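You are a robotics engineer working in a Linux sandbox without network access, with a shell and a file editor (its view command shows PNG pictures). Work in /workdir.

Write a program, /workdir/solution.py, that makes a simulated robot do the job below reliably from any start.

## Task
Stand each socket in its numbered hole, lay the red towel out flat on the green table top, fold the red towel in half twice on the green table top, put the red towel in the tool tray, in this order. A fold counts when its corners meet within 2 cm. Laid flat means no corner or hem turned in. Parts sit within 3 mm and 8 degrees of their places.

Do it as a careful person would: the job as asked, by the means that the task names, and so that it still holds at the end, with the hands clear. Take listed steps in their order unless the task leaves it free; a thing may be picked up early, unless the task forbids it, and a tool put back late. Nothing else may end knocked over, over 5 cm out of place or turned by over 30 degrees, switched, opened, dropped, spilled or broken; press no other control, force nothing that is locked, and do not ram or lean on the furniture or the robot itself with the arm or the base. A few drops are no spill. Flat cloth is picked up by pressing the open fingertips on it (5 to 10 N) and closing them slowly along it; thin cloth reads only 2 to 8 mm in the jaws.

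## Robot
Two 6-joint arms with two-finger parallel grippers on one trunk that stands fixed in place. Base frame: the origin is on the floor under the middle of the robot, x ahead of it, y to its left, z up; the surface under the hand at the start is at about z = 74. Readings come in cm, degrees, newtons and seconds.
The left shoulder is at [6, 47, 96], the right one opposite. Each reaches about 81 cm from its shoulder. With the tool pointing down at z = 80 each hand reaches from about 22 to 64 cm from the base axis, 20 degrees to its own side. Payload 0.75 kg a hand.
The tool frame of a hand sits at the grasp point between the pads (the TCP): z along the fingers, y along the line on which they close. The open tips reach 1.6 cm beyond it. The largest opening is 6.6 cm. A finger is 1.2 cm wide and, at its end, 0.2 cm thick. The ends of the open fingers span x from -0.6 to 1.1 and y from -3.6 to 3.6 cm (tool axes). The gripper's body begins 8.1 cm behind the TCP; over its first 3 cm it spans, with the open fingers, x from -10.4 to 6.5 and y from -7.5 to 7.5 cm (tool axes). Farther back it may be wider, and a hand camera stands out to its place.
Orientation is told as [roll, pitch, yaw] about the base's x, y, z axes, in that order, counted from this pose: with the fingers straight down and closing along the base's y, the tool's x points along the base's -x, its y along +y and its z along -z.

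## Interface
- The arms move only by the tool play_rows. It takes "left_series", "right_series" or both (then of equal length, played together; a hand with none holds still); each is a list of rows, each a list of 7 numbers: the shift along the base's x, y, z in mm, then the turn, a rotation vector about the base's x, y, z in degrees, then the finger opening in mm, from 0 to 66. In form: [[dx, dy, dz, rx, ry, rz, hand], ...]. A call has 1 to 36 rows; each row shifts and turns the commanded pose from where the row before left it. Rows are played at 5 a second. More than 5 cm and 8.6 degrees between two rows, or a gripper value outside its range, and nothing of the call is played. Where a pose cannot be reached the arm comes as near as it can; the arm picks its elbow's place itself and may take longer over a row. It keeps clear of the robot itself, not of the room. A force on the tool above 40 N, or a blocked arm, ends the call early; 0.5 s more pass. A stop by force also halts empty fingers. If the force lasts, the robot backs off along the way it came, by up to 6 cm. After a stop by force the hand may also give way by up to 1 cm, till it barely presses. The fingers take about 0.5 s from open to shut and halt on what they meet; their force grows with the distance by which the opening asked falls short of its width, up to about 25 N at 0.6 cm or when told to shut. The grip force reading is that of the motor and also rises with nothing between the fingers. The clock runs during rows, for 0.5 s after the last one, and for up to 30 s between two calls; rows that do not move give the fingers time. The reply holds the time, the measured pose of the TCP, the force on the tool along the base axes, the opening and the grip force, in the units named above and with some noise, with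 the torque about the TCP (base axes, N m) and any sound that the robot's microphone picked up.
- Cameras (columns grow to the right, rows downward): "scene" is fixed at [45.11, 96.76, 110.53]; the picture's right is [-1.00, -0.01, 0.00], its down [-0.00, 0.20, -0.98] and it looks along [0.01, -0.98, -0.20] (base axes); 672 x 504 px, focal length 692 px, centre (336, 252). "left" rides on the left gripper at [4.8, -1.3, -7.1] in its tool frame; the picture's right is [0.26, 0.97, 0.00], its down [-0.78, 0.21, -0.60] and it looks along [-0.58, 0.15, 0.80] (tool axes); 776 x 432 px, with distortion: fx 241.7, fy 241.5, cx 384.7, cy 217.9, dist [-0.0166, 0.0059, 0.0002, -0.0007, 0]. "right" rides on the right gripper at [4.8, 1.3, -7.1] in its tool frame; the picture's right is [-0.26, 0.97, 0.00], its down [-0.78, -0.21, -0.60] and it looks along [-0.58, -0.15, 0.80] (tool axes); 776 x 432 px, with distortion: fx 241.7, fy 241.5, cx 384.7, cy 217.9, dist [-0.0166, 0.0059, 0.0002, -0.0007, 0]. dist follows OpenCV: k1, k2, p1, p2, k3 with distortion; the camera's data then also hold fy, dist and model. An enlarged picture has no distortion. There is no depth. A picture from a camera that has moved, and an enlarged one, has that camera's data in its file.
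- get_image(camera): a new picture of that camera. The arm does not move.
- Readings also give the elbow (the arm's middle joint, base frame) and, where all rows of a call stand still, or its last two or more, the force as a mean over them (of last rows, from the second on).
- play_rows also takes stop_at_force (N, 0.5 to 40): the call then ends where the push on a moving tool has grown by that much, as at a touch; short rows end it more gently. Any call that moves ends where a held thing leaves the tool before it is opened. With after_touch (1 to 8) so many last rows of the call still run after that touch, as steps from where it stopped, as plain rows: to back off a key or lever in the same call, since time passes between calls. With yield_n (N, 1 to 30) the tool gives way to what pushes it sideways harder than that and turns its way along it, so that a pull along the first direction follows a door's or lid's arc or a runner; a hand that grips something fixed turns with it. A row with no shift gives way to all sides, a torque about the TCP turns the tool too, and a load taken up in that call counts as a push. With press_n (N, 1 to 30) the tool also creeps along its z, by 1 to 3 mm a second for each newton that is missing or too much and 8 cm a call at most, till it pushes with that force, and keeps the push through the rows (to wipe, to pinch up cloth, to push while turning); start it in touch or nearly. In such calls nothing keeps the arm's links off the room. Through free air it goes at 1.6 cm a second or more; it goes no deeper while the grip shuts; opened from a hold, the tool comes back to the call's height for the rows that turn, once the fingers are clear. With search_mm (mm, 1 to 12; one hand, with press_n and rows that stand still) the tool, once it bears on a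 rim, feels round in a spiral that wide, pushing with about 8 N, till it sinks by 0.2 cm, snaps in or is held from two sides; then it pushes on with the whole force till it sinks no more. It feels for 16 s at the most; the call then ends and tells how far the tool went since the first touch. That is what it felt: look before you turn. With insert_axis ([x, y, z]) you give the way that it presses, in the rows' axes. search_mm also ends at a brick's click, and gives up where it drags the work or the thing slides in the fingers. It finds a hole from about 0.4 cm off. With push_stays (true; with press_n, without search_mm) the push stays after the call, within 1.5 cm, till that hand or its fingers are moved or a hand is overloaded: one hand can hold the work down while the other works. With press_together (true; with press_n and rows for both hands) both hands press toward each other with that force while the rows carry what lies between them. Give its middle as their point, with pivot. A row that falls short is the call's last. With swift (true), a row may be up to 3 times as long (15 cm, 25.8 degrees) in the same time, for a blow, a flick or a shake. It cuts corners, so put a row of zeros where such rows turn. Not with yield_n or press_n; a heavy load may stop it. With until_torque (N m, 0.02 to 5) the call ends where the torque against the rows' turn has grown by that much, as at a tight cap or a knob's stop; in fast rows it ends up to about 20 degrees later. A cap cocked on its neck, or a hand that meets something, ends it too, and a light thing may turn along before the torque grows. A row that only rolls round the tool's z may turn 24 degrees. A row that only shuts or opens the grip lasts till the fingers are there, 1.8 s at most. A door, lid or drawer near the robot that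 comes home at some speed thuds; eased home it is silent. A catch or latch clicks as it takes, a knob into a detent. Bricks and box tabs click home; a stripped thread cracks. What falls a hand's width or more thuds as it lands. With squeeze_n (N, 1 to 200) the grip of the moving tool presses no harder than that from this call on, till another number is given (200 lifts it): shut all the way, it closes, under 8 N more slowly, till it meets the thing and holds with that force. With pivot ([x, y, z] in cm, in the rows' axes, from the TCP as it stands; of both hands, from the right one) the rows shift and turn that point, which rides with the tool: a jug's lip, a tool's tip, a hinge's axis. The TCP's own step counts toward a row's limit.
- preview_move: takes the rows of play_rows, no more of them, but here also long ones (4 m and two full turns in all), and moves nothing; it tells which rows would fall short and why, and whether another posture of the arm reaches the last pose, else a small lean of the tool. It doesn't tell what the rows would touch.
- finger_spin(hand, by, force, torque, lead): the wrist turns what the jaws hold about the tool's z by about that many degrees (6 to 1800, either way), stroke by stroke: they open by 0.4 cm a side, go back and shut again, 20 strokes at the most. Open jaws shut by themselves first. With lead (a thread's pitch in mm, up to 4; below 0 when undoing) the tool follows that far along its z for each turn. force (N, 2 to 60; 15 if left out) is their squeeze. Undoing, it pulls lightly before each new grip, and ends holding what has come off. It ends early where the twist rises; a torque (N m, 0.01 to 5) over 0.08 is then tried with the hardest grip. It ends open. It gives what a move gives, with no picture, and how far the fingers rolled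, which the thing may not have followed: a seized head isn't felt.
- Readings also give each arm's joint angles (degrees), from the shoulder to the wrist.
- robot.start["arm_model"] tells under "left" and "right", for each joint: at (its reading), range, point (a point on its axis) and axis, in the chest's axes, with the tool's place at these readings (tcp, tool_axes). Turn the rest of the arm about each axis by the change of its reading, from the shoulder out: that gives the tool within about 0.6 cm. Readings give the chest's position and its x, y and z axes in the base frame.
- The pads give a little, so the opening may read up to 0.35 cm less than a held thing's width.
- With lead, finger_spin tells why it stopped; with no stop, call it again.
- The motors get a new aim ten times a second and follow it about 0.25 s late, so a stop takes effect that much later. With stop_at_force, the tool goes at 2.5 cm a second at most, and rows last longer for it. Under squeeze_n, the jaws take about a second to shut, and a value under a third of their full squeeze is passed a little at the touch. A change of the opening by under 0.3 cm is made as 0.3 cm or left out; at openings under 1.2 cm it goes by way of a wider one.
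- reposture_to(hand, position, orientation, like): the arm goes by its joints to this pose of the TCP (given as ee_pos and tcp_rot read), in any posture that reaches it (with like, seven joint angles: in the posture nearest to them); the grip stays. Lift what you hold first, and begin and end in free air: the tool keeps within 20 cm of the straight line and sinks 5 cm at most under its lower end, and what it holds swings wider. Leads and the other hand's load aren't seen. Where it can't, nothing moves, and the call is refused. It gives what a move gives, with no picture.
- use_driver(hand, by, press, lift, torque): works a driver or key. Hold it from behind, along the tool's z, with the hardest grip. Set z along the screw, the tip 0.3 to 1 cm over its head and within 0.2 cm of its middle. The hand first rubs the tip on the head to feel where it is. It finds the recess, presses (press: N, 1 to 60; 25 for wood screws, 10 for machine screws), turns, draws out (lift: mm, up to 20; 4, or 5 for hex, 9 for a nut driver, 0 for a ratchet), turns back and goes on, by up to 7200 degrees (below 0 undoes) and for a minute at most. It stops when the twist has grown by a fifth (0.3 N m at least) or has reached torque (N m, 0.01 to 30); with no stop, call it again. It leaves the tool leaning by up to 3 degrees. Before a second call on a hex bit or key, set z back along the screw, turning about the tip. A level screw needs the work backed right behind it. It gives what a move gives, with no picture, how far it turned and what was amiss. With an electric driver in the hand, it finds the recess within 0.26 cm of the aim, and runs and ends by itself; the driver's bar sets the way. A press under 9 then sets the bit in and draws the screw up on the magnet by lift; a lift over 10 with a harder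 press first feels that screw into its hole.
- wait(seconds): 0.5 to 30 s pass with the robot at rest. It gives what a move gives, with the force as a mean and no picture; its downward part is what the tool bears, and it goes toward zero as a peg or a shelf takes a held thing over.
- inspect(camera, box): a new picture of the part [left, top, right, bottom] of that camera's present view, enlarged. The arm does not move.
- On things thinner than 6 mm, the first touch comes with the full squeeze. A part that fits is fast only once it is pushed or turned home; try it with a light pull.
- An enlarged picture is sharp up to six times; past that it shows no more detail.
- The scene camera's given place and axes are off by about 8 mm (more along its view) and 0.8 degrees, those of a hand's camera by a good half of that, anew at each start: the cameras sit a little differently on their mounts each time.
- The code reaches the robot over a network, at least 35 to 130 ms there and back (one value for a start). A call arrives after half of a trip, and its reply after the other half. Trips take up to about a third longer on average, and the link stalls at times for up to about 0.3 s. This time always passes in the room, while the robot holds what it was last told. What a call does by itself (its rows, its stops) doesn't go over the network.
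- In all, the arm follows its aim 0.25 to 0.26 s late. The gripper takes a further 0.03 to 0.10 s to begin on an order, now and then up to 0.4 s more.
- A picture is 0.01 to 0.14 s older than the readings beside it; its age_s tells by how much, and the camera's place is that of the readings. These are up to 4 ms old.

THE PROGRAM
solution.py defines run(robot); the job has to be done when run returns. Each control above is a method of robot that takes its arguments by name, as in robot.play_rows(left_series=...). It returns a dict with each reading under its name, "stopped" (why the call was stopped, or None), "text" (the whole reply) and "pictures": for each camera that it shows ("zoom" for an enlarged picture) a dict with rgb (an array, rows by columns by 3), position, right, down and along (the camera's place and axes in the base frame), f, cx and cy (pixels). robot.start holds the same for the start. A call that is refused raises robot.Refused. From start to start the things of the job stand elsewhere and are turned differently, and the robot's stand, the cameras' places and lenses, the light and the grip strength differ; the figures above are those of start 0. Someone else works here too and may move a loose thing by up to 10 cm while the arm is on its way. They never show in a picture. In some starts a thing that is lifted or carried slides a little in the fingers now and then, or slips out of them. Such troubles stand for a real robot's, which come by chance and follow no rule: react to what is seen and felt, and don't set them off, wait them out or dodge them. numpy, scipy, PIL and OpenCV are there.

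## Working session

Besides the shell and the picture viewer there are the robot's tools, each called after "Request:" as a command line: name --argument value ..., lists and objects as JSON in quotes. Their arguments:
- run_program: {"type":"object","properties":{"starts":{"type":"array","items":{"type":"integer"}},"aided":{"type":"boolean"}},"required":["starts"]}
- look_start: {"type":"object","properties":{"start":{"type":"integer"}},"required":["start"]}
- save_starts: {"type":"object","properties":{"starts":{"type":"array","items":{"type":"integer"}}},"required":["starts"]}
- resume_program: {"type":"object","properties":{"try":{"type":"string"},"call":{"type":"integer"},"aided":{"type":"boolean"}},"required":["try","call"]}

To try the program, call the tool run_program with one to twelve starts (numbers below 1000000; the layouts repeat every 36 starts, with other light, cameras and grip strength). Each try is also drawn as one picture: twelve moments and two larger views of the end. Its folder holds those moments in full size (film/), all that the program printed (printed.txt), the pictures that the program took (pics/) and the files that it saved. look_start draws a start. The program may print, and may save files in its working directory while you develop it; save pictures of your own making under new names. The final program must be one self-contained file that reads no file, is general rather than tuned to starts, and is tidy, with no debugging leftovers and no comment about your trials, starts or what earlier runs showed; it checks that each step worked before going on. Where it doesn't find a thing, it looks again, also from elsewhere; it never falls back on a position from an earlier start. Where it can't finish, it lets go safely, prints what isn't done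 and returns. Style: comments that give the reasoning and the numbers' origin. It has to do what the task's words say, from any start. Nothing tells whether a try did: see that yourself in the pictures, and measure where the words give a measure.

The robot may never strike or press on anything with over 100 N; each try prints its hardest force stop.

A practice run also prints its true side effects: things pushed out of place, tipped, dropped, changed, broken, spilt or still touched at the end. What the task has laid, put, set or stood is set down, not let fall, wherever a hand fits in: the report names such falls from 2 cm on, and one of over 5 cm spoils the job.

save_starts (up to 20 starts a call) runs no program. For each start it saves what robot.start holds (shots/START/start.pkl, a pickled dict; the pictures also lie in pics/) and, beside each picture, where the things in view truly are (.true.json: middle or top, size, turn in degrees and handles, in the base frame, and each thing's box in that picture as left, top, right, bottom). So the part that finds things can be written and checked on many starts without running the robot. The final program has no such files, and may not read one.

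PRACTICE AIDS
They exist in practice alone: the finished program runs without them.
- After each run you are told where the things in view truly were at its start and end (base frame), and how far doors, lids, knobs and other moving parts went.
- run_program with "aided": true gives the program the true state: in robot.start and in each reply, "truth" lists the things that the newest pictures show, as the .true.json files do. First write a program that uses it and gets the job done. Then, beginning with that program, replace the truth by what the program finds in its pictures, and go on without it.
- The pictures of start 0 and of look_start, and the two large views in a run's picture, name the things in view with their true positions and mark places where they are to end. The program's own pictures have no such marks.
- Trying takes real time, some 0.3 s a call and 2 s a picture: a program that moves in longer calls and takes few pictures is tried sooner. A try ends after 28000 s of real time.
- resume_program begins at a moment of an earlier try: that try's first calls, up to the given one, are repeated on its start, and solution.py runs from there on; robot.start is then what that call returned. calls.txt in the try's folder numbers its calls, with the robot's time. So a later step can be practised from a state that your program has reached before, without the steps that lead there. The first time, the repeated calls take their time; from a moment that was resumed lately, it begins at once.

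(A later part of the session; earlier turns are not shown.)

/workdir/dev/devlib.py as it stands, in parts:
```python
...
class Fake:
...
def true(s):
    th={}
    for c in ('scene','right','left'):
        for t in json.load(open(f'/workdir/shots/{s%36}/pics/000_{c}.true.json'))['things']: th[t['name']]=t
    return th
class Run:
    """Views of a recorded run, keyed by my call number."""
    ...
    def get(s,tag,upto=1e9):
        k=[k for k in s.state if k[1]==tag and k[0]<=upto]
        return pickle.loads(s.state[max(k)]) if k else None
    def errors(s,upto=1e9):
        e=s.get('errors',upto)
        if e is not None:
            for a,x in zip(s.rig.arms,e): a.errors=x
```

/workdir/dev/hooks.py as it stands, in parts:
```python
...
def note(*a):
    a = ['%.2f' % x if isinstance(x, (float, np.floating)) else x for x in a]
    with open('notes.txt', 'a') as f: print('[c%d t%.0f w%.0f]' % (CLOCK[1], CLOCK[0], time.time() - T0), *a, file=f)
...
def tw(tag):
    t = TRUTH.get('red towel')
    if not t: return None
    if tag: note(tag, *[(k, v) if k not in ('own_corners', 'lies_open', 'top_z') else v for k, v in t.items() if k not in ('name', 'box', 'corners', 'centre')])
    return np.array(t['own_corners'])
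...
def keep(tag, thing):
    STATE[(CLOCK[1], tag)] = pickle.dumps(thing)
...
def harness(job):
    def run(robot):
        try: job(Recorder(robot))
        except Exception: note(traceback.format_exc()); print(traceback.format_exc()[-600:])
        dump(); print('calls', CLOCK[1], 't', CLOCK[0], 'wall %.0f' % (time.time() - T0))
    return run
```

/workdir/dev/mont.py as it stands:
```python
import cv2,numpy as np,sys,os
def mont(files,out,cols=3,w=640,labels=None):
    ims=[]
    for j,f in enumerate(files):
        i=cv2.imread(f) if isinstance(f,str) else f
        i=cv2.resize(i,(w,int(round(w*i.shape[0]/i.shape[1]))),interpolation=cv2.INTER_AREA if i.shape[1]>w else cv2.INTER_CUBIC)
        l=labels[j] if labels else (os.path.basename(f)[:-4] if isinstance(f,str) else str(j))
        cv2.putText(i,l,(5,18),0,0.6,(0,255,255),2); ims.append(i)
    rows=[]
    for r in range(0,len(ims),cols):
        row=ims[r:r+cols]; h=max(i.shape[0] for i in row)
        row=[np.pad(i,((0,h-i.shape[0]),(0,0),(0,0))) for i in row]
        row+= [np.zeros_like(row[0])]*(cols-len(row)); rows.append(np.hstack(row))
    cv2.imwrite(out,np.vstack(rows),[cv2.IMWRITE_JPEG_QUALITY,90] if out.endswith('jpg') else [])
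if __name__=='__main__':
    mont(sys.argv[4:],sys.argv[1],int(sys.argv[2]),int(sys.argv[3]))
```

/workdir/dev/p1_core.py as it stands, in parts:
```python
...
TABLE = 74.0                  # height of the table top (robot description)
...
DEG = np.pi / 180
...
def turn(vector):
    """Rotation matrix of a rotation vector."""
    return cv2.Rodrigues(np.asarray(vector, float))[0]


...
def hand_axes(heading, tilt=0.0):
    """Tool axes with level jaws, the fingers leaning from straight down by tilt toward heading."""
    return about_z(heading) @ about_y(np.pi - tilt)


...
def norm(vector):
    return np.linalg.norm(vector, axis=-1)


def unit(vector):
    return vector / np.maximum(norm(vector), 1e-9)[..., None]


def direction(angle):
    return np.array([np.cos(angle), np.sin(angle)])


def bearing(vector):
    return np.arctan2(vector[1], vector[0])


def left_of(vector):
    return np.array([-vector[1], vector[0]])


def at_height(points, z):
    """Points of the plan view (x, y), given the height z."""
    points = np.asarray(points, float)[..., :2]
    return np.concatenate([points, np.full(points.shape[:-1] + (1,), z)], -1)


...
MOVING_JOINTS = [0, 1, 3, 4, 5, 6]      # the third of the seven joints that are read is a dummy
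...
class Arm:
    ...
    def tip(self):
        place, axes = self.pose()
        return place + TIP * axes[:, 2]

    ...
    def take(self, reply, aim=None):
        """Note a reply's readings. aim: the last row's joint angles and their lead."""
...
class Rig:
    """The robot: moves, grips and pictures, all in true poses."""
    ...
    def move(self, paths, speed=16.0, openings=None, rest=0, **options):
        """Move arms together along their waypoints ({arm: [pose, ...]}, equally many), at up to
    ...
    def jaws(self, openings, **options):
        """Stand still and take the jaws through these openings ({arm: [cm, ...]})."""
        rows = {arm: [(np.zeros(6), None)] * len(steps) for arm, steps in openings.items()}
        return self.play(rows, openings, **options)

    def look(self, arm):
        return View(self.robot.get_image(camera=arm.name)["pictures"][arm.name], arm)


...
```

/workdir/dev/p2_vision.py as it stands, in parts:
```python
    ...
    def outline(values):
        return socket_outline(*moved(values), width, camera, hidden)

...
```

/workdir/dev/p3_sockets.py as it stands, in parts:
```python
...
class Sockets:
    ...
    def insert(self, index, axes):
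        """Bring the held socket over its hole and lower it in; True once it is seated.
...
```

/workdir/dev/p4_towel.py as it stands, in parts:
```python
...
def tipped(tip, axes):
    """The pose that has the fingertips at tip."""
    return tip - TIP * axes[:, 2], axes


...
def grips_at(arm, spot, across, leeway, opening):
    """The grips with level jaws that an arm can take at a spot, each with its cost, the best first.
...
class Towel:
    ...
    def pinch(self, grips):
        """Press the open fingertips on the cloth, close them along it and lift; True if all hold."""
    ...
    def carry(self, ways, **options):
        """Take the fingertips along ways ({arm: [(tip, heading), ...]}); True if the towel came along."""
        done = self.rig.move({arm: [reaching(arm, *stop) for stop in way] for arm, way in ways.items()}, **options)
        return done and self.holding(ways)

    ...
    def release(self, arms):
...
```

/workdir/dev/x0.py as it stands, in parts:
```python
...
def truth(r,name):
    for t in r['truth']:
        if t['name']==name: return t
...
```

```bash
cd /workdir/dev; cat > mkres.py <<'E'
"""usage: mkres.py RUN:CALL ...  -> res.py, with what a resumed program needs of the earlier try."""
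from devlib import *
import sys, base64, p1_core as C
out={}
for a in sys.argv[1:]:
    n,c=a.split(':'); c=int(c); r=Run(n)
    base=r.get('resumed') or {}
    off=base.get('call',0)
    st=pickle.loads([v for k,v in r.state.items() if k[1]=='start'][0])
    rig=C.Rig(Fake(st)); last=None
    for name,k,rep in r.log[:c-off+1]:
        if 'left_ee_pos' in rep:
            last=rep
            for arm in rig.arms: arm.take(rep)
    e=r.get('errors')
    txt=open(r.d+'/notes.txt').read()
    wall,front=[float(x) for x in [l for l in txt.splitlines() if '] wall' in l][0].split()[-2:]]
    small=dict(st); small['pictures']={c_:dict(p,rgb=p['rgb'][::8,::8].copy()) for c_,p in st['pictures'].items()}; small.pop('truth',None); small.pop('text',None)
    extra={t:r.get(t,c-off) for t in ('tray',)}
    assert r.log[c-off][0]=='play_rows', r.log[c-off][0]
    out[tuple(np.round(last['left_ee_pos'][:2]+last['right_ee_pos'][:2],1))+(round(last['t']),)]=dict(start=small,errors=e,wall=wall,front=front,call=c,name=n,balance=[a.balance for a in rig.arms],truth=r.truth[c-off],**extra)
    print(a,last['t'],r.truth[c-off]['red towel']['own_corners'])
open('res.py','w').write('''
import base64, zlib
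RESUME = pickle.loads(zlib.decompress(base64.b64decode(%r)))
def resumed(robot):
    now = robot.start
    key = min(RESUME, key=lambda k: abs(k[4] - now['t']) + norm(np.array(k[:4]) - (now['left_ee_pos'][:2] + now['right_ee_pos'][:2])))
    s = RESUME[key]; robot.start = s['start']; keep('start', s['start']); keep('errors', s['errors']); keep('resumed', dict(call=s['call']))
    for k, v in s['truth'].items(): TRUTH.setdefault(k, v)
    rig = Rig(robot); rig.wall, rig.front = s['wall'], s['front']; note('RESUMED', s['name'], s['call']); note('wall', rig.wall, rig.front)
    for arm, e, b in zip(rig.arms, s['errors'], s['balance']):
        arm.errors, arm.balance = e, b; arm.read = np.array(now[arm.name + '_joint angles'])[MOVING_JOINTS] * DEG * arm.signs; arm.take(now)
        arm.asked = 0.0 if arm.opening < 1.5 else arm.opening
    rig.saved = s
    return rig
'''%base64.b64encode(__import__('zlib').compress(pickle.dumps(out))).decode())
E
python3 mkres.py 013_start29:166 013_start7:167 013_start17:148 013_start4:128 013_start3:203 2>&1 | tail; grep -h "OUTLINE" ../runs/013_start{17,4,3}/notes.txt | cut -c1-60; ls -la res.py
```

```text
013_start29:166 289.3 [[28.2, -14.9, 74.7], [57.0, -14.4, 74.1], [57.1, 24.2, 74.1], [29.0, 23.4, 74.1]]
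013_start7:167 285.9 [[59.1, -12.5, 74.1], [30.3, -13.8, 74.1], [27.9, 23.5, 76.0], [55.9, 26.7, 74.1]]
013_start17:148 243.1 [[53.2, -19.0, 74.3], [25.8, -14.1, 76.0], [30.0, 22.9, 74.1], [58.7, 19.2, 75.5]]
013_start4:128 225.5 [[57.9, -15.8, 74.2], [29.7, -15.7, 75.0], [28.3, 21.8, 74.1], [57.1, 22.4, 75.3]]
Traceback (most recent call last):
  File "/workdir/dev/mkres.py", line 20, in <module>
    assert r.log[c-off][0]=='play_rows', r.log[c-off][0]
           ~~~~~^^^^^^^
IndexError: list index out of range
[c24 t33 w55] OUTLINE area 322.82 middle [ 52.27 -13.46]
[c43 t67 w148] OUTLINE area 435.38 middle [48.62  0.78]
[c61 t91 w207] OUTLINE area 501.70 middle [49.05  2.23]
[c79 t116 w270] OUTLINE area 539.53 middle [49.78  2.91]
[c97 t140 w332] OUTLINE area 561.27 middle [50.48  3.81]
[c126 t192 w473] OUTLINE area 731.13 middle [36.34  4.79]
[c150 t243 w600] OUTLINE area 1123.05 middle [42.7   2.96]
[c168 t268 w643] OUTLINE area 1138.02 middle [44.2   4.39]
[c186 t294 w687] OUTLINE area 1077.35 middle [45.51  4.29]
[c24 t34 w58] OUTLINE area 308.63 middle [ 51.36 -17.19]
[c43 t69 w136] OUTLINE area 790.59 middle [54.1  -1.66]
[c70 t121 w299] OUTLINE area 684.64 middle [35.5   5.45]
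[c88 t148 w354] OUTLINE area 714.85 middle [37.28  4.8 ]
[c106 t184 w432] OUTLINE area 744.28 middle [39.23  4.37]
[c130 t226 w522] OUTLINE area 1150.38 middle [43.32  3.9 ]
[c154 t281 w664] OUTLINE area 759.76 middle [60.82  5.86]
[c180 t333 w791] OUTLINE area 556.80 middle [34.47  1.42]
[c198 t366 w850] OUTLINE area 576.33 middle [36.73  2.52]
[c24 t33 w53] OUTLINE area 374.65 middle [ 48.35 -18.64]
[c43 t69 w171] OUTLINE area 313.59 middle [49.71  5.67]
[c61 t100 w247] OUTLINE area 314.81 middle [49.57  5.34]
[c87 t149 w395] OUTLINE area 821.85 middle [44.39  4.41]
[c115 t206 w547] OUTLINE area 1030.68 middle [43.76  2.07]
[c133 t241 w616] OUTLINE area 1016.65 middle [43.06  0.04]
[c151 t277 w683] OUTLINE area 1020.05 middle [43.74 -0.03]
[c177 t330 w791] OUTLINE area 526.13 middle [36.74  6.02]
[c202 t378 w878] OUTLINE area 1106.33 middle [42.78  5.73]ls: cannot access 'res.py': No such file or directory
```

```bash
cd /workdir/dev; python3 mkres.py 013_start29:166 013_start7:167 013_start17:148 013_start4:128 013_start3:200 >/dev/null; cat > e10.py <<'E'
from p4_towel import *  # dev
from hooks import *  # dev

def frame():
    c = tw(None)[:, :2]; c = c[np.argsort(c[:, 1])]; r, l = c[:2], c[2:]
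    return l[l[:, 0].argmin()], l[l[:, 0].argmax()], r[r[:, 0].argmin()], r[r[:, 0].argmax()]   # nl, fl, nr, fr

def rolled(grip, drop):
    """outer finger lower by drop"""
    plain = grip.pose
    axis = at_height(left_of(direction(grip.across)), 0)
    def pose(height):
        return tipped(at_height(grip.place, TABLE + height), turn(-axis * drop / grip.opening) @ hand_axes(grip.heading, grip.tilt))
    grip.pose = pose

def make(arm, corner, u, v, p):
    """u: inward across the held hem; v: inward along it"""
    if p['diag']:
        n = unit(u + v); spot = corner + p['inner'] * n
    else:
        n = u; spot = corner + p['inner'] * u + p['side'] * v
    found = grips_at(arm, spot, bearing(n), 0, p['inner'] - p['outer'])
    if not found: return None
    g = found[0][1]; g.press = p['f']; g.v = dict(p, corner=corner, n=n)
    if p['drop']: rolled(g, p['drop'])
    return g

KINDS = [dict(diag=False, inner=2.6, outer=-1.0), dict(diag=False, inner=3.2, outer=-0.8), dict(diag=False, inner=3.0, outer=0.6), dict(diag=False, inner=3.8, outer=0.6),
         dict(diag=True, inner=3.6, outer=-0.8), dict(diag=True, inner=4.5, outer=-0.5), dict(diag=True, inner=4.2, outer=1.2)]

def cycle(t, rng, far):
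    rig = t.rig
    nl, fl, nr, fr = frame()
    u, v = unit(fl + fr - nl - nr), unit(nl + fl - nr - fr)
    grips = []
    for arm, corner in zip(rig.arms, (fl, fr) if far else (nl, nr)):
        for _ in range(10):
            k = rng.integers(len(KINDS))
            p = dict(KINDS[k], kind=k, side=rng.choice([1.5, 2.5]), f=rng.choice([3.0, 6.0]), drop=rng.choice([0, 0.25]), far=far, stroke=rng.random() < 0.5)
            g = make(arm, corner, -u if far else u, -arm.side * v, p)
            if g: break
        g.v['i'] = int(norm(tw(None)[:, :2] - corner).argmin()); g.v['before'] = tw(None)[g.v['i']]
        grips.append(g)
    t.set_down = lambda arms: None
    t.pinch(grips)
    rig.move({g.arm: [g.pose(1.0)] for g in grips}, speed=6)
    rig.jaws({arm: [3.0] for arm in rig.arms})
    def ending(g):
        out = -direction(g.across) * 4 * g.v['stroke']
        p = g.arm.pose()
        return [(p[0] + at_height(out, 0), p[1]), (p[0] + at_height(out, 5), p[1])]
    rig.move({g.arm: ending(g) for g in grips}, speed=6)
    for g in grips:
        g.log.update(g.v, after=tw(None)[g.v['i']], endtip=g.arm.tip()); keep('grip' + g.arm.name, g.log)

def fold(t, grips, targets, height):
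    ok = t.pinch(grips)
    if not ok: return False
    t.carry({g.arm: [(at_height(g.spot + s * (p - g.spot), TABLE + h), g.heading) for s, h in ((0.2, 0.6 * height), (0.5, height), (0.75, 0.7 * height), (0.95, 3))] for g, p in zip(grips, targets)}, speed=8); tw('over')
    t.carry({g.arm: [(at_height(p, TABLE + 1.2), g.heading)] for g, p in zip(grips, targets)}, speed=4); tw('down')
    note('tips', *[x for g, p in zip(grips, targets) for x in (g.arm.tip(), p, g.arm.opening)])
    t.release([g.arm for g in grips])
    return True

def job(robot):
    rig = resumed(robot)
    rng = np.random.default_rng(rig.saved['call'])
    t = Towel(rig); t.outline = 1
    for k in range(20):
        nl, fl, nr, fr = frame()
        cycle(t, rng, bool((nl + fl + nr + fr)[0] / 4 < 44.5))
    del t.set_down
    t.look()
    base = dict(diag=False, inner=3.8, outer=0.6, side=2.0, f=5, drop=0)
    for _ in range(3):
        nl, fl, nr, fr = frame(); u, v = unit(fl + fr - nl - nr), unit(nl + fl - nr - fr)
        grips = [make(rig.left, fl, -u, -v, base), make(rig.right, fr, -u, v, base)]
        if fold(t, grips, [nl + 3.8 * u - 2 * v, nr + 3.8 * u + 2 * v], 10): break
    t.look(); note('FOLD1')
    box = cv2.boxPoints(cv2.minAreaRect(t.outline.line.astype(np.float32))).astype(float); box = box[np.argsort(box[:, 1])]
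    r, l = box[:2].mean(0), box[2:].mean(0); v = unit(l - r)
    g = grips_at(rig.left, l - 4.5 * v, bearing(-v), 0, 3.8)[0][1]; g.press = 7
    fold(t, [g], [r + 4.5 * v], 14)
    t.look(); note('FOLD2')
    box = cv2.boxPoints(cv2.minAreaRect(t.outline.line.astype(np.float32))).astype(float); box = box[np.argsort(box[:, 1])]
    r, l = box[:2].mean(0), box[2:].mean(0); v = unit(l - r)
    g = grips_at(rig.right, r + 7.2 * v, bearing(v), 0, 6.4)[0][1]; g.press = 9
    t.pinch([g])
    tray = np.array(TRUTH['tool tray'].get('centre', TRUTH['tool tray'].get('top')))
    t.carry({rig.right: [(at_height(g.place, TABLE + 22), g.heading)]}, speed=8); tw('hanging'); robot.get_image(camera='scene')
    t.carry({rig.right: [(at_height(g.place + [0, -4], TABLE + 10), g.heading), (at_height(g.place + [0, -14], TABLE + 2), g.heading)]}, speed=8); tw('laid')
    t.release([rig.right]); t.look()

run = harness(job)
E
./build.sh p1_core.py p2_vision.py p3_sockets.py p4_towel.py hooks.py res.py e10.py; python3 - <<'E'
import sys; sys.path.insert(0,'/workdir/dev')
from devlib import *
print({k:list(v.keys()) for k,v in true(4).items()})
E
```

```text
1685 lines
{'socket block': ['name', 'centre', 'size', 'yaw', 'tilt', 'foot_top_z', 'box'], 'thirteen millimetre socket': ['name', 'centre', 'size', 'yaw', 'tilt', 'foot_top_z'], 'seventeen millimetre socket': ['name', 'centre', 'size', 'yaw', 'tilt', 'foot_top_z'], 'nineteen millimetre socket': ['name', 'centre', 'size', 'yaw', 'tilt', 'foot_top_z'], 'twenty-two millimetre socket': ['name', 'centre', 'size', 'yaw', 'tilt', 'foot_top_z'], 'twenty-seven millimetre socket': ['name', 'centre', 'size', 'yaw', 'tilt', 'foot_top_z', 'box'], 'red towel': ['name', 'centre', 'corners', 'top_z', 'own_corners', 'lies_open', 'box'], 'green table top':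 ['name', 'top', 'size', 'yaw'], 'tray': ['name', 'top', 'size', 'yaw'], 'tool tray': ['name', 'centre', 'size', 'yaw', 'tilt', 'foot_top_z', 'box']}
```

Request:
resume_program --try "013_start29" --call 166 --aided true

```text
start 29: the program ran to its end; ended at 826 s after 266 calls; force stops 1, the hardest at 40 N; side effects: none; picture: runs/014_start29/film.png
truly, at the start (base frame, cm): socket block middle [62.9, -51.2, 75.3], turned 99.0 degrees; thirteen millimetre socket middle [45.1, -54.2, 76.3], turned -90.0 degrees; seventeen millimetre socket middle [34.7, -38.6, 76.3], turned -90.0 degrees; nineteen millimetre socket middle [40.1, -46.7, 76.3], turned -90.0 degrees; twenty-two millimetre socket middle [34.6, -54.1, 76.3], turned -90.0 degrees; twenty-seven millimetre socket middle [45.2, -39.2, 76.3], turned -90.0 degrees; red towel middle [46.8, -17.8, 75.7], its own corners [[43.7, -14.5, 74.1], [35.4, -24.3, 77.6], [47.2, -32.4, 74.1], [61.9, -10.4, 74.1]], 36% lying open; green table top top [60.0, 7.7, 74.0], turned 90.0 degrees; tray top [40.1, -47.2, 74.4], turned -90.0 degrees; tool tray middle [40.1, -47.2, 75.1], turned -90.0 degrees
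truly, at the end (base frame, cm): socket block middle [62.9, -51.2, 75.3], turned 99.0 degrees; thirteen millimetre socket middle [44.9, -54.9, 76.3], turned -91.0 degrees; seventeen millimetre socket middle [34.6, -39.3, 76.3], turned -91.0 degrees; nineteen millimetre socket middle [40.0, -47.3, 76.3], turned -91.0 degrees; twenty-two millimetre socket middle [34.4, -54.7, 76.3], turned -91.0 degrees; twenty-seven millimetre socket middle [45.1, -40.0, 76.3], turned -91.0 degrees; red towel middle [48.5, -16.8, 75.0], its own corners [[45.3, -23.8, 74.1], [47.6, -27.9, 74.1], [64.0, -0.2, 74.1], [37.8, -1.4, 74.1]], 65% lying open; green table top top [60.0, 7.7, 74.0], turned 90.0 degrees; tray top [39.9, -48.0, 74.4], turned -91.0 degrees
solution.py:360: RuntimeWarning: divide by zero encountered in divide
  return np.array([0.70, 1.0, 0.76]) / np.median(rgb[table] / rgb[table][:, 1:2], axis=0)
solution.py:360: RuntimeWarning: invalid value encountered in divide
  return np.array([0.70, 1.0, 0.76]) / np.median(rgb[table] / rgb[table][:, 1:2], axis=0)
calls 266 t 825.9 wall 1324
```

Request:
resume_program --try "013_start4" --call 128 --aided true

```text
start 4: the program ran to its end; ended at 529 s after 144 calls; force stops 2, the hardest at 40 N; side effects: none; picture: runs/015_start4/film.png
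truly, at the start (base frame, cm): socket block middle [73.0, -40.4, 75.3], turned -86.0 degrees; thirteen millimetre socket middle [44.8, -53.2, 76.3], turned -89.0 degrees; seventeen millimetre socket middle [34.0, -37.9, 76.3], turned -89.0 degrees; nineteen millimetre socket middle [39.6, -45.8, 76.3], turned -89.0 degrees; twenty-two millimetre socket middle [34.3, -53.4, 76.3], turned -89.0 degrees; twenty-seven millimetre socket middle [44.5, -38.2, 76.3], turned -89.0 degrees; red towel middle [50.0, -18.5, 75.8], its own corners [[46.1, -19.2, 74.1], [46.7, -30.9, 77.6], [51.9, -28.3, 74.7], [57.9, -5.7, 74.1]], 28% lying open; green table top top [60.0, 7.7, 74.0], turned 90.0 degrees; tray top [39.6, -46.3, 74.4], turned -89.0 degrees; tool tray middle [39.6, -46.3, 75.1], turned -89.0 degrees
truly, at the end (base frame, cm): socket block middle [73.0, -40.4, 75.3], turned -86.0 degrees; thirteen millimetre socket middle [44.8, -53.2, 76.3], turned -89.0 degrees; seventeen millimetre socket middle [34.0, -37.9, 76.3], turned -89.0 degrees; nineteen millimetre socket middle [39.6, -45.8, 76.3], turned -89.0 degrees; twenty-two millimetre socket middle [34.3, -53.4, 76.3], turned -89.0 degrees; twenty-seven millimetre socket middle [44.5, -38.2, 76.3], turned -89.0 degrees; red towel middle [44.2, -4.5, 74.2], its own corners [[64.3, -11.5, 74.1], [41.9, -27.7, 75.0], [22.9, 5.7, 73.7], [44.5, 16.7, 74.9]], 94% lying open; green table top top [60.0, 7.7, 74.0], turned 90.0 degrees; tray top [39.6, -46.3, 74.4], turned -89.0 degrees; tool tray middle [39.6, -46.3, 75.1], turned -89.0 degrees
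Traceback (most recent call last):
  File "solution.py", line 1576, in run
    try: job(Recorder(robot))
         ~~~^^^^^^^^^^^^^^^^^
  File "solution.py", line 1662, in job
    cycle(t, rng, bool((nl + fl + nr + fr)[0] / 4 < 44.5))
    ~~~~~^^^^^^^^^^^^^^^^^^^^^^^^^^^^^^^^^^^^^^^^^^^^^^^^^
  File "solution.py", line 1633, in cycle
    g.v['i'] = int(norm(tw(None)[:, :2] - corner).argmin()); g.v['before'] = tw(None)[g.v['i']]
    ^^^
AttributeError: 'NoneType' object has no attribute 'v'

calls 144 t 528.6 wall 1030
```

```bash
ls /workdir/runs | tail -3
```

```text
013_start7
014_start29
015_start4
```

```bash
cd /workdir/dev; cat > t_grip2.py <<'E'
from devlib import *
import sys
np.set_printoptions(precision=1,suppress=True,linewidth=250)
rows=[]
for a in sys.argv[1:]:
  for d in sorted(glob.glob('/workdir/runs/'+a+'*')):
    st=pickle.load(open(d+'/state.pkl','rb'))
    for (c,tag),v in sorted(st.items()):
        if tag.startswith('grip'):
            g=pickle.loads(v); g['run']=os.path.basename(d)[9:]; rows.append(g)
for g in sorted(rows,key=lambda g:(g['kind'],g['drop'])):
    i=g['i']
    print('k%d %s c%3d %s %s s%.1f f%d d%.2f tl%2d sh%.2f/%.2f oz%.1f shut%.2f lift%.2f z0 %.1f flap%s %s z%.1f mv%.1f'%(g['kind'],g['run'],g['call'],g['arm'][0],'F' if g['far'] else 'N',g['side'],g['f'],g['drop'],g['tilt'],g['short'],g['depth'],g['off'][2],g['shut'],g['lifted'],g['before'][2]-74,g['corners'][i]-g['tip'],'S' if g['stroke'] else '-',g['after'][2]-74,(g['after']-g['before'])[:2]@-g['n']))
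E
python3 t_grip2.py 014 015; grep -h "STOP\|KEY" ../runs/01[45]*/notes.txt | cut -c1-300;  sed -n '/OUTLINE/,$p' ../runs/014*/notes.txt | cut -c1-200
```

```text
k0 29 c 13 r F s2.5 f6 d0.00 tl15 sh1.22/1.18 oz0.5 shut0.22 lift0.15 z0 0.1 flap[-0.1  0.3  1.1] - z1.2 mv2.0
k0 29 c 22 r N s1.5 f6 d0.00 tl 0 sh0.53/0.56 oz0.2 shut0.48 lift0.21 z0 0.7 flap[ 0.2 -1.2  1.4] S z1.5 mv0.5
k0 29 c 40 r F s2.5 f6 d0.00 tl 0 sh1.09/1.07 oz0.2 shut0.22 lift0.15 z0 0.7 flap[0.  0.5 1.5] S z1.2 mv2.1
k0 29 c 76 l N s2.5 f3 d0.00 tl 0 sh0.18/0.22 oz0.2 shut2.17 lift0.18 z0 0.1 flap[-0.7  2.2  0.7] - z0.1 mv1.3
k0 29 c 94 l F s2.5 f3 d0.00 tl 0 sh0.43/0.47 oz0.2 shut0.00 lift0.00 z0 0.1 flap[ 1.9  1.8 -3.2] - z0.1 mv1.8
k0 29 c103 l N s1.5 f6 d0.00 tl 0 sh0.37/0.42 oz0.2 shut0.20 lift0.18 z0 0.9 flap[-0.9  1.9  1.8] S z0.3 mv1.5
k0 29 c 67 l F s2.5 f6 d0.25 tl 0 sh0.87/0.97 oz0.1 shut1.41 lift0.17 z0 0.1 flap[-0.5  1.7  1.8] - z0.1 mv1.7
k0 29 c 85 l N s1.5 f6 d0.25 tl 0 sh0.37/0.41 oz0.2 shut0.20 lift0.18 z0 0.1 flap[-0.5  1.1  0.7] - z0.8 mv1.4
k0 29 c157 r F s1.5 f6 d0.25 tl 0 sh2.08/1.10 oz1.2 shut0.00 lift0.00 z0 0.1 flap[ 0.6 -1.6 -7.3] S z0.1 mv0.0
k0 29 c166 r F s2.5 f3 d0.25 tl 5 sh0.55/0.56 oz0.3 shut0.00 lift0.00 z0 0.1 flap[ 1.6 -0.4 -3.9] S z0.0 mv2.1
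k0 29 c175 l N s1.5 f3 d0.25 tl 0 sh0.38/0.27 oz0.3 shut0.00 lift0.00 z0 0.1 flap[-1.  -0.4 -3.4] - z0.1 mv0.2
k0 4 c 31 r N s2.5 f3 d0.25 tl 0 sh0.54/0.29 oz0.4 shut0.24 lift0.22 z0 0.4 flap[-1.  -2.4  0.9] - z1.0 mv1.5
k0 4 c 76 l F s2.5 f6 d0.25 tl 0 sh1.04/0.90 oz0.3 shut0.00 lift0.00 z0 0.6 flap[-1.   2.3 -1.5] - z1.0 mv-0.9
k0 4 c 94 r N s2.5 f3 d0.25 tl 0 sh0.33/0.27 oz0.3 shut1.99 lift0.22 z0 1.1 flap[ 0.5 -2.7  1. ] S z0.9 mv1.2
k0 4 c112 l N s2.5 f6 d0.25 tl 0 sh0.63/0.62 oz0.2 shut1.42 lift0.17 z0 0.1 flap[-1.5  2.3  1.4] S z0.6 mv1.7
k1 29 c 13 l F s1.5 f6 d0.00 tl 0 sh0.88/0.97 oz0.1 shut0.22 lift0.22 z0 0.1 flap[-0.5  1.3 -0. ] S z0.1 mv1.5
k1 4 c  4 r F s1.5 f3 d0.00 tl10 sh0.76/0.57 oz0.5 shut0.17 lift0.17 z0 0.2 flap[-0.2 -1.7  1. ] - z0.4 mv1.3
k1 4 c112 r N s2.5 f6 d0.00 tl 0 sh0.54/0.50 oz0.2 shut1.32 lift0.24 z0 0.6 flap[-0.1 -1.3  1.5] S z0.9 mv1.4
k1 29 c166 l F s1.5 f3 d0.25 tl 0 sh0.45/0.53 oz0.1 shut0.24 lift0.24 z0 0.1 flap[-0.4  0.4  0. ] S z0.5 mv0.1
k1 4 c 13 l F s2.5 f3 d0.25 tl 0 sh0.52/0.51 oz0.2 shut1.22 lift1.15 z0 1.3 flap[0.4 2.5 0.7] - z1.3 mv0.6
k1 4 c103 l N s1.5 f6 d0.25 tl 0 sh0.74/0.59 oz0.3 shut1.49 lift0.19 z0 0.1 flap[-0.3  0.6  0.5] S z0.1 mv1.7
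k2 29 c 85 r N s2.5 f6 d0.00 tl 0 sh0.55/0.57 oz0.2 shut0.48 lift0.00 z0 0.7 flap[-1.4 -2.5 -1.5] - z0.9 mv-0.1
k2 29 c157 l F s2.5 f6 d0.00 tl 0 sh1.56/1.07 oz0.7 shut0.00 lift0.00 z0 0.1 flap[ 1.5  2.8 -5.3] S z0.1 mv0.0
k2 29 c  4 r F s1.5 f3 d0.25 tl 5 sh2.27/0.57 oz2.0 shut0.00 lift0.00 z0 0.1 flap[ 2.6 -1.  -6.4] - z0.1 mv0.0
k2 29 c 31 l N s2.5 f3 d0.25 tl 0 sh0.32/0.22 oz0.3 shut0.00 lift0.00 z0 0.1 flap[-1.6  1.9 -3.4] - z0.1 mv-0.1
k2 29 c103 r N s1.5 f3 d0.25 tl 0 sh0.41/0.28 oz0.3 shut0.00 lift0.00 z0 1.0 flap[-1.6 -1.8 -2.5] - z0.9 mv0.2
k2 4 c 22 l N s2.5 f3 d0.25 tl 0 sh0.43/0.22 oz0.4 shut1.78 lift0.00 z0 0.1 flap[-2.4  2.6 -4. ] S z0.1 mv0.1
k2 4 c 58 l F s1.5 f3 d0.25 tl 0 sh0.56/0.40 oz0.4 shut0.12 lift0.00 z0 1.3 flap[ 0.8  1.4 -2. ] S z1.3 mv0.6
k2 4 c 94 l N s2.5 f3 d0.25 tl 0 sh0.63/0.30 oz0.5 shut1.68 lift0.00 z0 0.1 flap[-3.   1.8 -4.3] S z0.1 mv0.2
k2 4 c121 l F s2.5 f3 d0.25 tl 0 sh0.62/0.44 oz0.4 shut0.00 lift0.00 z0 0.9 flap[ 0.6  2.  -2.3] S z1.0 mv-0.1
k2 4 c139 r N s2.5 f6 d0.25 tl 0 sh0.79/0.58 oz0.4 shut0.00 lift0.00 z0 0.9 flap[-0.5 -3.2 -2.4] S z1.0 mv0.1
k3 29 c121 l N s1.5 f3 d0.00 tl 0 sh0.18/0.22 oz0.2 shut0.11 lift0.10 z0 0.3 flap[-1.2 -0.4 -1.4] S z0.1 mv0.3
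k3 29 c130 l F s2.5 f3 d0.00 tl 0 sh0.46/0.48 oz0.2 shut0.00 lift0.00 z0 0.1 flap[ 3.   2.8 -3.6] S z0.1 mv2.1
k3 4 c 31 l N s1.5 f3 d0.00 tl 0 sh0.28/0.21 oz0.3 shut0.38 lift0.00 z0 0.1 flap[-1.9  0.8 -2.2] - z0.1 mv-0.1
k3 4 c 40 l F s1.5 f6 d0.00 tl 0 sh1.10/1.05 oz0.3 shut0.22 lift0.19 z0 1.3 flap[2.2 1.4 0. ] - z1.4 mv0.4
k3 4 c 40 r F s1.5 f3 d0.00 tl 0 sh0.68/0.54 oz0.3 shut0.10 lift0.05 z0 0.1 flap[ 4.2 -0.7 -3.1] S z0.2 mv2.2
k3 4 c103 r N s1.5 f3 d0.00 tl 0 sh0.36/0.26 oz0.3 shut1.37 lift0.17 z0 0.9 flap[-1.2 -1.2 -0.9] S z0.6 mv0.1
k3 4 c130 l F s2.5 f6 d0.00 tl 0 sh1.01/0.91 oz0.3 shut0.14 lift0.14 z0 1.0 flap[ 1.9  2.2 -1.7] - z1.0 mv1.7
k3 29 c 22 l N s1.5 f3 d0.25 tl 0 sh0.32/0.21 oz0.3 shut0.00 lift0.00 z0 0.1 flap[-2.7  1.3 -3.5] - z0.1 mv0.3
k3 29 c 49 r N s1.5 f6 d0.25 tl 0 sh0.64/0.52 oz0.3 shut0.00 lift0.00 z0 2.0 flap[-1.6 -1.9 -2.5] S z0.9 mv-0.6
k3 29 c148 l N s1.5 f6 d0.25 tl 0 sh0.63/0.53 oz0.3 shut0.00 lift0.00 z0 0.1 flap[-2.3 -0.1 -3.3] - z0.1 mv0.7
k4 29 c 58 l F s1.5 f3 d0.00 tl 0 sh0.38/0.43 oz0.2 shut0.00 lift0.00 z0 0.1 flap[ 2.3  0.6 -3.4] S z0.1 mv0.5
k4 4 c  4 l F s2.5 f6 d0.00 tl 0 sh1.03/1.00 oz0.2 shut0.36 lift0.34 z0 1.3 flap[-0.3 -0.4  1. ] S z1.3 mv0.8
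k4 4 c 67 r F s2.5 f6 d0.00 tl15 sh1.47/1.28 oz0.6 shut0.00 lift0.00 z0 0.1 flap[ 3.5  0.2 -3.4] S z0.1 mv1.1
k4 4 c 76 r F s1.5 f6 d0.00 tl25 sh1.54/1.38 oz0.7 shut0.00 lift0.00 z0 0.1 flap[ 3.4 -0.3 -3.3] - z0.2 mv1.8
k4 4 c 49 l N s2.5 f3 d0.25 tl 0 sh0.26/0.22 oz0.2 shut3.31 lift0.00 z0 0.1 flap[-5.8 -1.8 -2.6] S z0.1 mv1.2
k4 4 c 49 r N s2.5 f6 d0.25 tl 0 sh0.66/0.55 oz0.3 shut3.86 lift0.24 z0 1.1 flap[ 0.6 -1.8  0.9] S z1.1 mv1.8
k5 29 c 31 r N s1.5 f3 d0.00 tl 0 sh0.22/0.28 oz0.1 shut0.22 lift0.22 z0 1.5 flap[-1.3  1.1  2.1] S z2.1 mv1.6
k5 29 c 67 r F s1.5 f3 d0.00 tl15 sh0.62/0.62 oz0.4 shut1.25 lift0.20 z0 1.2 flap[-0.1  0.5  0.1] S z0.1 mv1.3
k5 29 c148 r N s1.5 f6 d0.00 tl 0 sh0.45/0.52 oz0.1 shut0.43 lift0.18 z0 0.4 flap[-1.   1.3  2.8] - z0.9 mv2.4
k5 29 c175 r N s1.5 f3 d0.00 tl 0 sh0.23/0.25 oz0.2 shut0.17 lift0.17 z0 0.9 flap[ 1.3 -1.1  1.8] S z0.9 mv1.9
k5 4 c 67 l F s2.5 f6 d0.00 tl 0 sh0.89/0.84 oz0.3 shut0.24 lift0.22 z0 1.3 flap[-0.1 -0.5 -0.3] - z0.6 mv-0.8
k5 4 c 85 r N s1.5 f6 d0.00 tl 0 sh0.63/0.60 oz0.2 shut0.19 lift0.19 z0 1.1 flap[-0.4 -0.7  1.3] S z1.1 mv2.4
k5 4 c121 r F s1.5 f3 d0.00 tl20 sh0.83/0.65 oz0.7 shut0.19 lift0.19 z0 0.2 flap[ 1.5 -0.4 -0.8] - z0.1 mv-1.1
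k5 29 c 49 l N s2.5 f3 d0.25 tl 0 sh0.17/0.22 oz0.1 shut0.18 lift0.18 z0 0.1 flap[-4.6  0.4  1.4] S z0.1 mv3.8
k5 29 c 58 r F s2.5 f6 d0.25 tl10 sh1.24/1.23 oz0.3 shut0.32 lift0.17 z0 1.2 flap[-0.5 -0.4  2.2] S z1.2 mv1.1
k5 29 c 76 r N s1.5 f3 d0.25 tl 0 sh0.24/0.27 oz0.2 shut2.62 lift0.18 z0 0.9 flap[0.1 0.3 1.1] - z0.7 mv0.3
k5 29 c 94 r F s1.5 f3 d0.25 tl15 sh0.67/0.65 oz0.4 shut0.28 lift0.20 z0 0.1 flap[-0.4  0.2  0.1] S z0.1 mv0.3
k5 29 c112 r F s2.5 f3 d0.25 tl20 sh0.67/0.66 oz0.5 shut0.32 lift0.20 z0 0.1 flap[-0.5 -0.1 -0. ] - z0.1 mv0.7
k5 29 c121 r N s2.5 f3 d0.25 tl 0 sh0.27/0.29 oz0.2 shut0.18 lift0.18 z0 0.9 flap[ 1.3 -0.4  1.9] S z1.0 mv1.8
k5 29 c139 r N s2.5 f6 d0.25 tl 0 sh0.48/0.53 oz0.1 shut3.89 lift0.15 z0 0.9 flap[0.2 0.1 1.2] S z0.4 mv0.4
k5 4 c 22 r N s1.5 f6 d0.25 tl 0 sh0.73/0.60 oz0.3 shut3.55 lift0.24 z0 1.0 flap[-0.4 -0.7  0.9] S z0.4 mv1.2
k6 29 c  4 l F s2.5 f3 d0.00 tl 0 sh1.76/0.48 oz1.5 shut0.00 lift0.00 z0 0.1 flap[ 2.1  1.8 -6. ] - z0.1 mv0.0
k6 29 c112 l F s1.5 f3 d0.00 tl 0 sh0.40/0.45 oz0.1 shut0.00 lift0.00 z0 0.1 flap[ 2.3  1.6 -2.7] - z0.1 mv-0.1
k6 29 c130 r F s1.5 f3 d0.00 tl10 sh0.66/0.61 oz0.4 shut0.00 lift0.00 z0 0.1 flap[ 3.  -2.8 -3.2] - z0.1 mv2.3
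k6 29 c139 l N s2.5 f3 d0.00 tl 0 sh0.21/0.23 oz0.2 shut2.21 lift0.24 z0 0.1 flap[-0.5  0.4 -1.2] - z0.1 mv-2.5
k6 4 c 85 l N s2.5 f3 d0.00 tl 0 sh0.42/0.28 oz0.3 shut0.00 lift0.00 z0 0.1 flap[-3.1 -0.6 -3.3] - z0.1 mv-0.2
k6 4 c139 l N s2.5 f3 d0.00 tl 0 sh0.52/0.33 oz0.4 shut0.00 lift0.00 z0 0.1 flap[-4.9 -0.5 -3.7] - z-0.3 mv1.4
k6 29 c 40 l F s1.5 f6 d0.25 tl 0 sh1.12/1.09 oz0.2 shut0.18 lift0.00 z0 0.1 flap[ 2.3  1.4 -3.3] - z0.1 mv0.8
k6 4 c 13 r F s1.5 f3 d0.25 tl10 sh0.72/0.60 oz0.5 shut0.00 lift0.00 z0 0.4 flap[ 2.1 -1.9 -2.3] S z0.1 mv0.2
k6 4 c 58 r F s1.5 f6 d0.25 tl10 sh1.35/1.20 oz0.5 shut0.00 lift0.00 z0 0.2 flap[ 2.4 -1.9 -4. ] S z0.1 mv2.3
k6 4 c130 r F s1.5 f6 d0.25 tl25 sh1.65/1.31 oz0.9 shut0.00 lift0.00 z0 0.1 flap[ 2.   0.8 -4. ] S z0.1 mv2.1
[c3 t295 w414] KEY right hand out of reach, approached as far as the arm can row 1 (row 1: joint 2 at its end (1 is at the shoulder); short by 0.5 cm and 0.0 degrees)
[c4 t297 w415] KEY right hand out of reach, approached as far as the arm can row 3 (row 3: joint 2 at its end (1 is at the shoulder); short by 0.7 cm and 0.0 degrees)
[c7 t302 w418] KEY right hand out of reach, approached as far as the arm can row 4 (row 4: joint 2 at its end (1 is at the shoulder); short by 1.1 cm and 0.0 degrees)
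[c45 t389 w562] KEY right hand out of reach, approached as far as the arm can row 3 (row 3: joint 2 at its end (1 is at the shoulder); short by 0.6 cm and 0.0 degrees)
[c63 t428 w627] KEY right hand out of reach, approached as far as the arm can row 3 (row 3: joint 2 at its end (1 is at the shoulder); short by 0.8 cm and 0.0 degrees)
[c68 t438 w639] STOPPED stopped in row 3 (left hand): the held thing left the tool; the commanded pose is now the measured one
[c77 t456 w669] STOPPED stopped in row 2 (right hand): the held thing left the tool; the commanded pose is now the measured one
[c87 t482 w705] STOPPED stopped in row 4 (right hand): the held thing left the tool; the commanded pose is now the measured one
[c99 t505 w742] KEY right hand out of reach, approached as far as the arm can row 2 (row 2: joint 2 at its end (1 is at the shoulder); short by 0.5 cm and 0.0 degrees)
[c114 t542 w809] STOPPED stopped in row 4 (left hand): the held thing left the tool; the commanded pose is now the measured one
[c140 t593 w892] STOPPED stopped in row 1 (right hand): the force on the tool passed its limit at 40 N (the readings are from after the stop); the commanded pose is now the measured one
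[c156 t628 w969] KEY right hand out of reach, approached as far as the arm can row 2 (row 2: joint 2 at its end (1 is at the shoulder); short by 1.0 cm and 1.0 degrees)
[c157 t629 w971] KEY right hand out of reach, approached as far as the arm can row 5 (row 5: joint 2 at its end (1 is at the shoulder); short by 0.7 cm and 0.0 degrees)
[c160 t635 w979] KEY right hand out of reach, approached as far as the arm can row 5 (row 5: joint 2 at its end (1 is at the shoulder); short by 1.1 cm and 1.0 degrees)
[c162 t637 w981] KEY right hand out of reach, approached as far as the arm can row 1 (row 1: joint 2 at its end (1 is at the shoulder); short by 0.4 cm and 0.0 degrees)
[c166 t643 w989] KEY right hand out of reach, approached as far as the arm can row 4 (row 4: joint 2 at its end (1 is at the shoulder); short by 0.6 cm and 0.0 degrees)
[c171 t655 w1020] KEY right hand out of reach, approached as far as the arm can row 1 (row 1: joint 2 at its end (1 is at the shoulder); short by 0.4 cm and 0.0 degrees)
[c204 t718 w1124] STOPPED stopped in row 5 (left hand): the held thing left the tool; the commanded pose is now the measured one
[c216 t743 w1164] STOPPED stopped in row 5 (left hand): the held thing left the tool; the commanded pose is now the measured one
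[c235 t771 w1210] STOPPED stopped in row 5 (left hand): the held thing left the tool; the commanded pose is now the measured one
[c15 t264 w477] STOPPED stopped in row 4 (right hand): the held thing left the tool; the commanded pose is now the measured one
[c23 t279 w499] STOPPED stopped in row 2 (right hand): the force on the tool passed its limit at 40 N (the readings are from after the stop); the commanded pose is now the measured one
[c33 t305 w564] STOPPED stopped in row 4 (left hand): the held thing left the tool; the commanded pose is now the measured one
[c45 t330 w626] KEY right hand out of reach, approached as far as the arm can row 3 (row 3: joint 2 at its end (1 is at the shoulder); short by 0.7 cm and 0.0 degrees)
[c50 t342 w645] STOPPED stopped in row 1 (right hand): the force on the tool passed its limit at 40 N (the readings are from after the stop); the commanded pose is now the measured one
[c51 t343 w651] STOPPED stopped in row 4 (left hand): the held thing left the tool; the commanded pose is now the measured one
[c63 t376 w721] KEY right hand out of reach, approached as far as the arm can row 4 (row 4: joint 2 at its end (1 is at the shoulder); short by 1.2 cm and 0.0 degrees)
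[c72 t393 w758] KEY right hand out of reach, approached as far as the arm can row 4 (row 4: joint 2 at its end (1 is at the shoulder); short by 1.2 cm and 1.0 degrees)
[c78 t406 w782] STOPPED stopped in row 5 (right hand): the held thing left the tool; the commanded pose is now the measured one
[c95 t440 w832] STOPPED stopped in row 2 (right hand): the held thing left the tool; the commanded pose is now the measured one
[c104 t455 w861] STOPPED stopped in row 3 (left hand): the held thing left the tool; the commanded pose is now the measured one
[c113 t470 w900] STOPPED stopped in row 3 (left hand): the held thing left the tool; the commanded pose is now the measured one
[c117 t475 w917] KEY left hand out of reach, approached as far as the arm can row 4 (row 4: the arm would meet the robot's body; short by 1.1 cm and 0.0 degrees)
[c135 t512 w1001] KEY right hand out of reach, approached as far as the arm can row 2 (row 2: joint 2 at its end (1 is at the shoulder); short by 0.6 cm and 0.0 degrees)
[c186 t679 w1058] OUTLINE area 1094.84 middle [44.9  -2.18]
[c186 t679 w1058] seen 75.40 [[29.7, -20.3, 74.9], [58.7, -20.8, 74.1], [58.4, 17.7, 74.1], [32.6, 15.9, 74.1]] 0.97
[c192 t693 w1079] pinch ('left', 0.15, 0.15, 33.1) ('right', 0.0, 0.0, 25.9)
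[c194 t695 w1089] opened 75.40 [[31.5, -19.9, 74.6], [60.9, -19.8, 74.1], [60.3, 19.0, 74.1], [34.2, 16.6, 74.1]] 0.96
[c195 t697 w1090] left 75.40 [[31.5, -19.9, 74.6], [60.9, -19.8, 74.1], [60.3, 19.0, 74.1], [34.2, 16.6, 74.1]] 0.96
[c198 t701 w1095] away 75.40 [[31.5, -19.9, 74.6], [60.9, -19.8, 74.1], [60.3, 19.0, 74.1], [34.2, 16.6, 74.1]] 0.96
[c204 t718 w1124] STOPPED stopped in row 5 (left hand): the held thing left the tool; the commanded pose is now the measured one
[c204 t718 w1124] pinch ('left', 0.17, 0.07, 0.0) ('right', 0.0, 0.0, 25.6)
[c206 t721 w1127] opened 75.10 [[33.2, -20.7, 74.6], [62.4, -19.5, 74.1], [61.1, 19.1, 74.1], [34.1, 16.3, 74.1]] 0.97
[c207 t723 w1128] left 75.10 [[33.2, -20.7, 74.6], [62.4, -19.5, 74.1], [61.1, 19.1, 74.1], [34.1, 16.3, 74.1]] 0.97
[c210 t726 w1132] away 75.10 [[33.2, -20.7, 74.6], [62.4, -19.5, 74.1], [61.1, 19.1, 74.1], [34.1, 16.3, 74.1]] 0.97
[c216 t743 w1164] STOPPED stopped in row 5 (left hand): the held thing left the tool; the commanded pose is now the measured one
[c216 t743 w1164] pinch ('left', 0.0, 0.0, 25.8) ('right', 0.27, 0.17, 33.2)
[c218 t746 w1170] opened 76.70 [[33.3, -20.1, 74.6], [56.6, -19.3, 75.0], [63.4, 17.7, 74.1], [35.8, 16.5, 74.1]] 0.94
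[c219 t748 w1174] left 75.40 [[33.3, -20.1, 74.6], [60.8, -20.2, 74.1], [63.4, 17.8, 74.1], [35.8, 16.5, 74.1]] 0.98
[c222 t751 w1179] away 75.40 [[33.3, -20.1, 74.6], [60.8, -20.2, 74.1], [63.4, 17.8, 74.1], [35.8, 16.5, 74.1]] 0.98
[c228 t758 w1190] OUTLINE area 1100.06 middle [48.43 -1.55]
[c228 t758 w1190] seen 75.40 [[33.3, -20.1, 74.6], [60.8, -20.2, 74.1], [63.4, 17.8, 74.1], [35.8, 16.5, 74.1]] 0.98
[c228 t758 w1190] FOLD1
[c235 t771 w1210] STOPPED stopped in row 5 (left hand): the held thing left the tool; the commanded pose is now the measured one
[c235 t771 w1210] pinch ('left', 0.0, 0.0, 25.6)
[c237 t774 w1213] opened 75.40 [[33.2, -20.0, 74.6], [60.8, -20.2, 74.1], [63.4, 17.6, 74.1], [36.4, 16.3, 74.1]] 0.97
[c238 t775 w1214] left 75.40 [[33.2, -20.0, 74.6], [60.8, -20.2, 74.1], [63.4, 17.6, 74.1], [36.4, 16.3, 74.1]] 0.97
[c240 t778 w1217] away 75.40 [[33.2, -20.0, 74.6], [60.8, -20.2, 74.1], [63.4, 17.6, 74.1], [36.4, 16.3, 74.1]] 0.97
[c246 t784 w1228] OUTLINE area 1097.07 middle [48.47 -1.94]
[c246 t784 w1228] seen 75.40 [[33.2, -20.0, 74.6], [60.8, -20.2, 74.1], [63.4, 17.6, 74.1], [36.4, 16.3, 74.1]] 0.97
[c246 t784 w1228] FOLD2
[c253 t807 w1273] pinch ('right', 0.48, 0.18, 33.3)
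[c254 t810 w1285] hanging 99.10 [[46.5, -23.5, 87.9], [46.0, -18.7, 88.8], [64.3, 0.4, 74.1], [37.7, -1.2, 74.1]] 0.50
[c256 t814 w1301] laid 78.90 [[45.3, -23.8, 74.1], [47.6, -27.9, 74.1], [63.9, -0.2, 74.1], [37.8, -1.4, 74.1]] 0.64
[c257 t815 w1305] opened 78.40 [[45.3, -23.8, 74.1], [47.6, -27.9, 74.1], [64.0, -0.2, 74.1], [37.8, -1.4, 74.1]] 0.65
[c258 t817 w1310] left 78.40 [[45.3, -23.8, 74.1], [47.6, -27.9, 74.1], [64.0, -0.2, 74.1], [37.8, -1.4, 74.1]] 0.65
[c260 t819 w1313] away 78.40 [[45.3, -23.8, 74.1], [47.6, -27.9, 74.1], [64.0, -0.2, 74.1], [37.8, -1.4, 74.1]] 0.65
[c266 t826 w1324] OUTLINE area 713.53 middle [ 49.13 -14.66]
[c266 t826 w1324] seen 78.40 [[45.3, -23.8, 74.1], [47.6, -27.9, 74.1], [64.0, -0.2, 74.1], [37.8, -1.4, 74.1]] 0.65
```

```bash
cd /workdir/dev; cat > x1.py <<'E'
from devlib import *
np.set_printoptions(precision=1,suppress=True,linewidth=200)
r=Run('014_start29')
print(np.degrees(r.rig.right.range).T, np.degrees(r.rig.right.errors[:6]))
for c in (1,2,3,4,5,6,7,44,45,46,155,156,157):
    n,k,rep=r.log[c]
    print(c,len(k.get('right_series',[])),rep['right_joint angles'],rep['right_ee_pos'],rep['right_tcp_rot'],[x[:20] for x in rep if 'reach' in x])
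E
python3 x1.py
```

```text
[[-175. -104.    2. -175. -105. -175.]
 [ 175.   70.  178.  175.  126.  175.]] [-1.5 -0.3  0.5  2.   1.2 -2.9]
1 14 [33.9, 57.5, 0.0, 36.0, 4.5, 83.9, -55.8] [54.44, -12.61, 85.42] [0.3, -5.2, 89.3] []
2 6 [33.6, 69.7, 0.0, 24.4, 5.2, 86.3, -56.5] [54.97, -12.25, 78.75] [3.2, -4.1, 89.6] []
3 4 [33.6, 69.7, 0.0, 24.5, 5.2, 86.1, -56.5] [54.96, -12.29, 78.68] [3.2, -4.1, 89.6] ['right hand out of re']
4 8 [33.6, 69.9, 0.0, 26.6, 5.3, 84.5, -56.6] [54.69, -12.45, 77.39] [3.8, -3.8, 89.5] ['right hand out of re']
5 4 [33.6, 69.9, 0.0, 25.8, 5.4, 85.0, -56.6] [54.81, -12.33, 77.83] [3.6, -4.1, 89.5] []
6 7 [33.6, 68.9, 0.0, 20.2, 5.4, 92.9, -55.8] [54.48, -12.57, 81.83] [4.7, -3.4, 89.3] []
7 6 [33.6, 69.0, 0.0, 20.4, 5.4, 89.6, -56.1] [55.36, -11.99, 81.61] [2.2, -5.1, 89.6] ['right hand out of re']
44 1 [34.2, 62.4, 0.0, 43.9, -2.2, 72.7, -50.2] [54.77, -14.67, 76.22] [-2.1, 0.9, 85.0] []
45 9 [33.1, 70.0, 0.0, 28.1, -2.2, 80.5, -51.5] [57.04, -14.62, 76.48] [-2.5, 0.7, 84.9] ['right hand out of re']
46 17 [51.7, 20.7, 0.0, 103.8, -2.4, 53.9, -34.4] [32.24, -14.88, 85.02] [-2.5, -0.2, 87.4] []
155 5 [30.3, 69.3, 0.0, 23.4, -0.5, 88.2, -62.2] [57.71, -16.95, 79.59] [0.6, 0.9, 92.5] []
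156 4 [30.3, 69.3, 0.0, 23.7, -0.5, 87.5, -62.2] [57.87, -16.9, 79.47] [0.2, 0.7, 92.5] ['right hand out of re']
157 11 [30.2, 70.0, 0.0, 27.8, -0.2, 83.8, -62.3] [57.36, -17.14, 76.67] [1.3, 0.9, 92.5] ['right hand out of re']/workdir/dev/p1_core.py:360: RuntimeWarning: divide by zero encountered in divide
  return np.array([0.70, 1.0, 0.76]) / np.median(rgb[table] / rgb[table][:, 1:2], axis=0)
/workdir/dev/p1_core.py:360: RuntimeWarning: invalid value encountered in divide
  return np.array([0.70, 1.0, 0.76]) / np.median(rgb[table] / rgb[table][:, 1:2], axis=0)
```

```bash
cd /workdir/dev
python3 t_out.py 9 013_start0 013_start16 013_start17 013_start22 013_start3 013_start4 2>/dev/null; python3 -c "
import cv2; print(cv2.imread('/workdir/v/a.jpg').shape)"
```

```text
(1062, 1593, 3)
```

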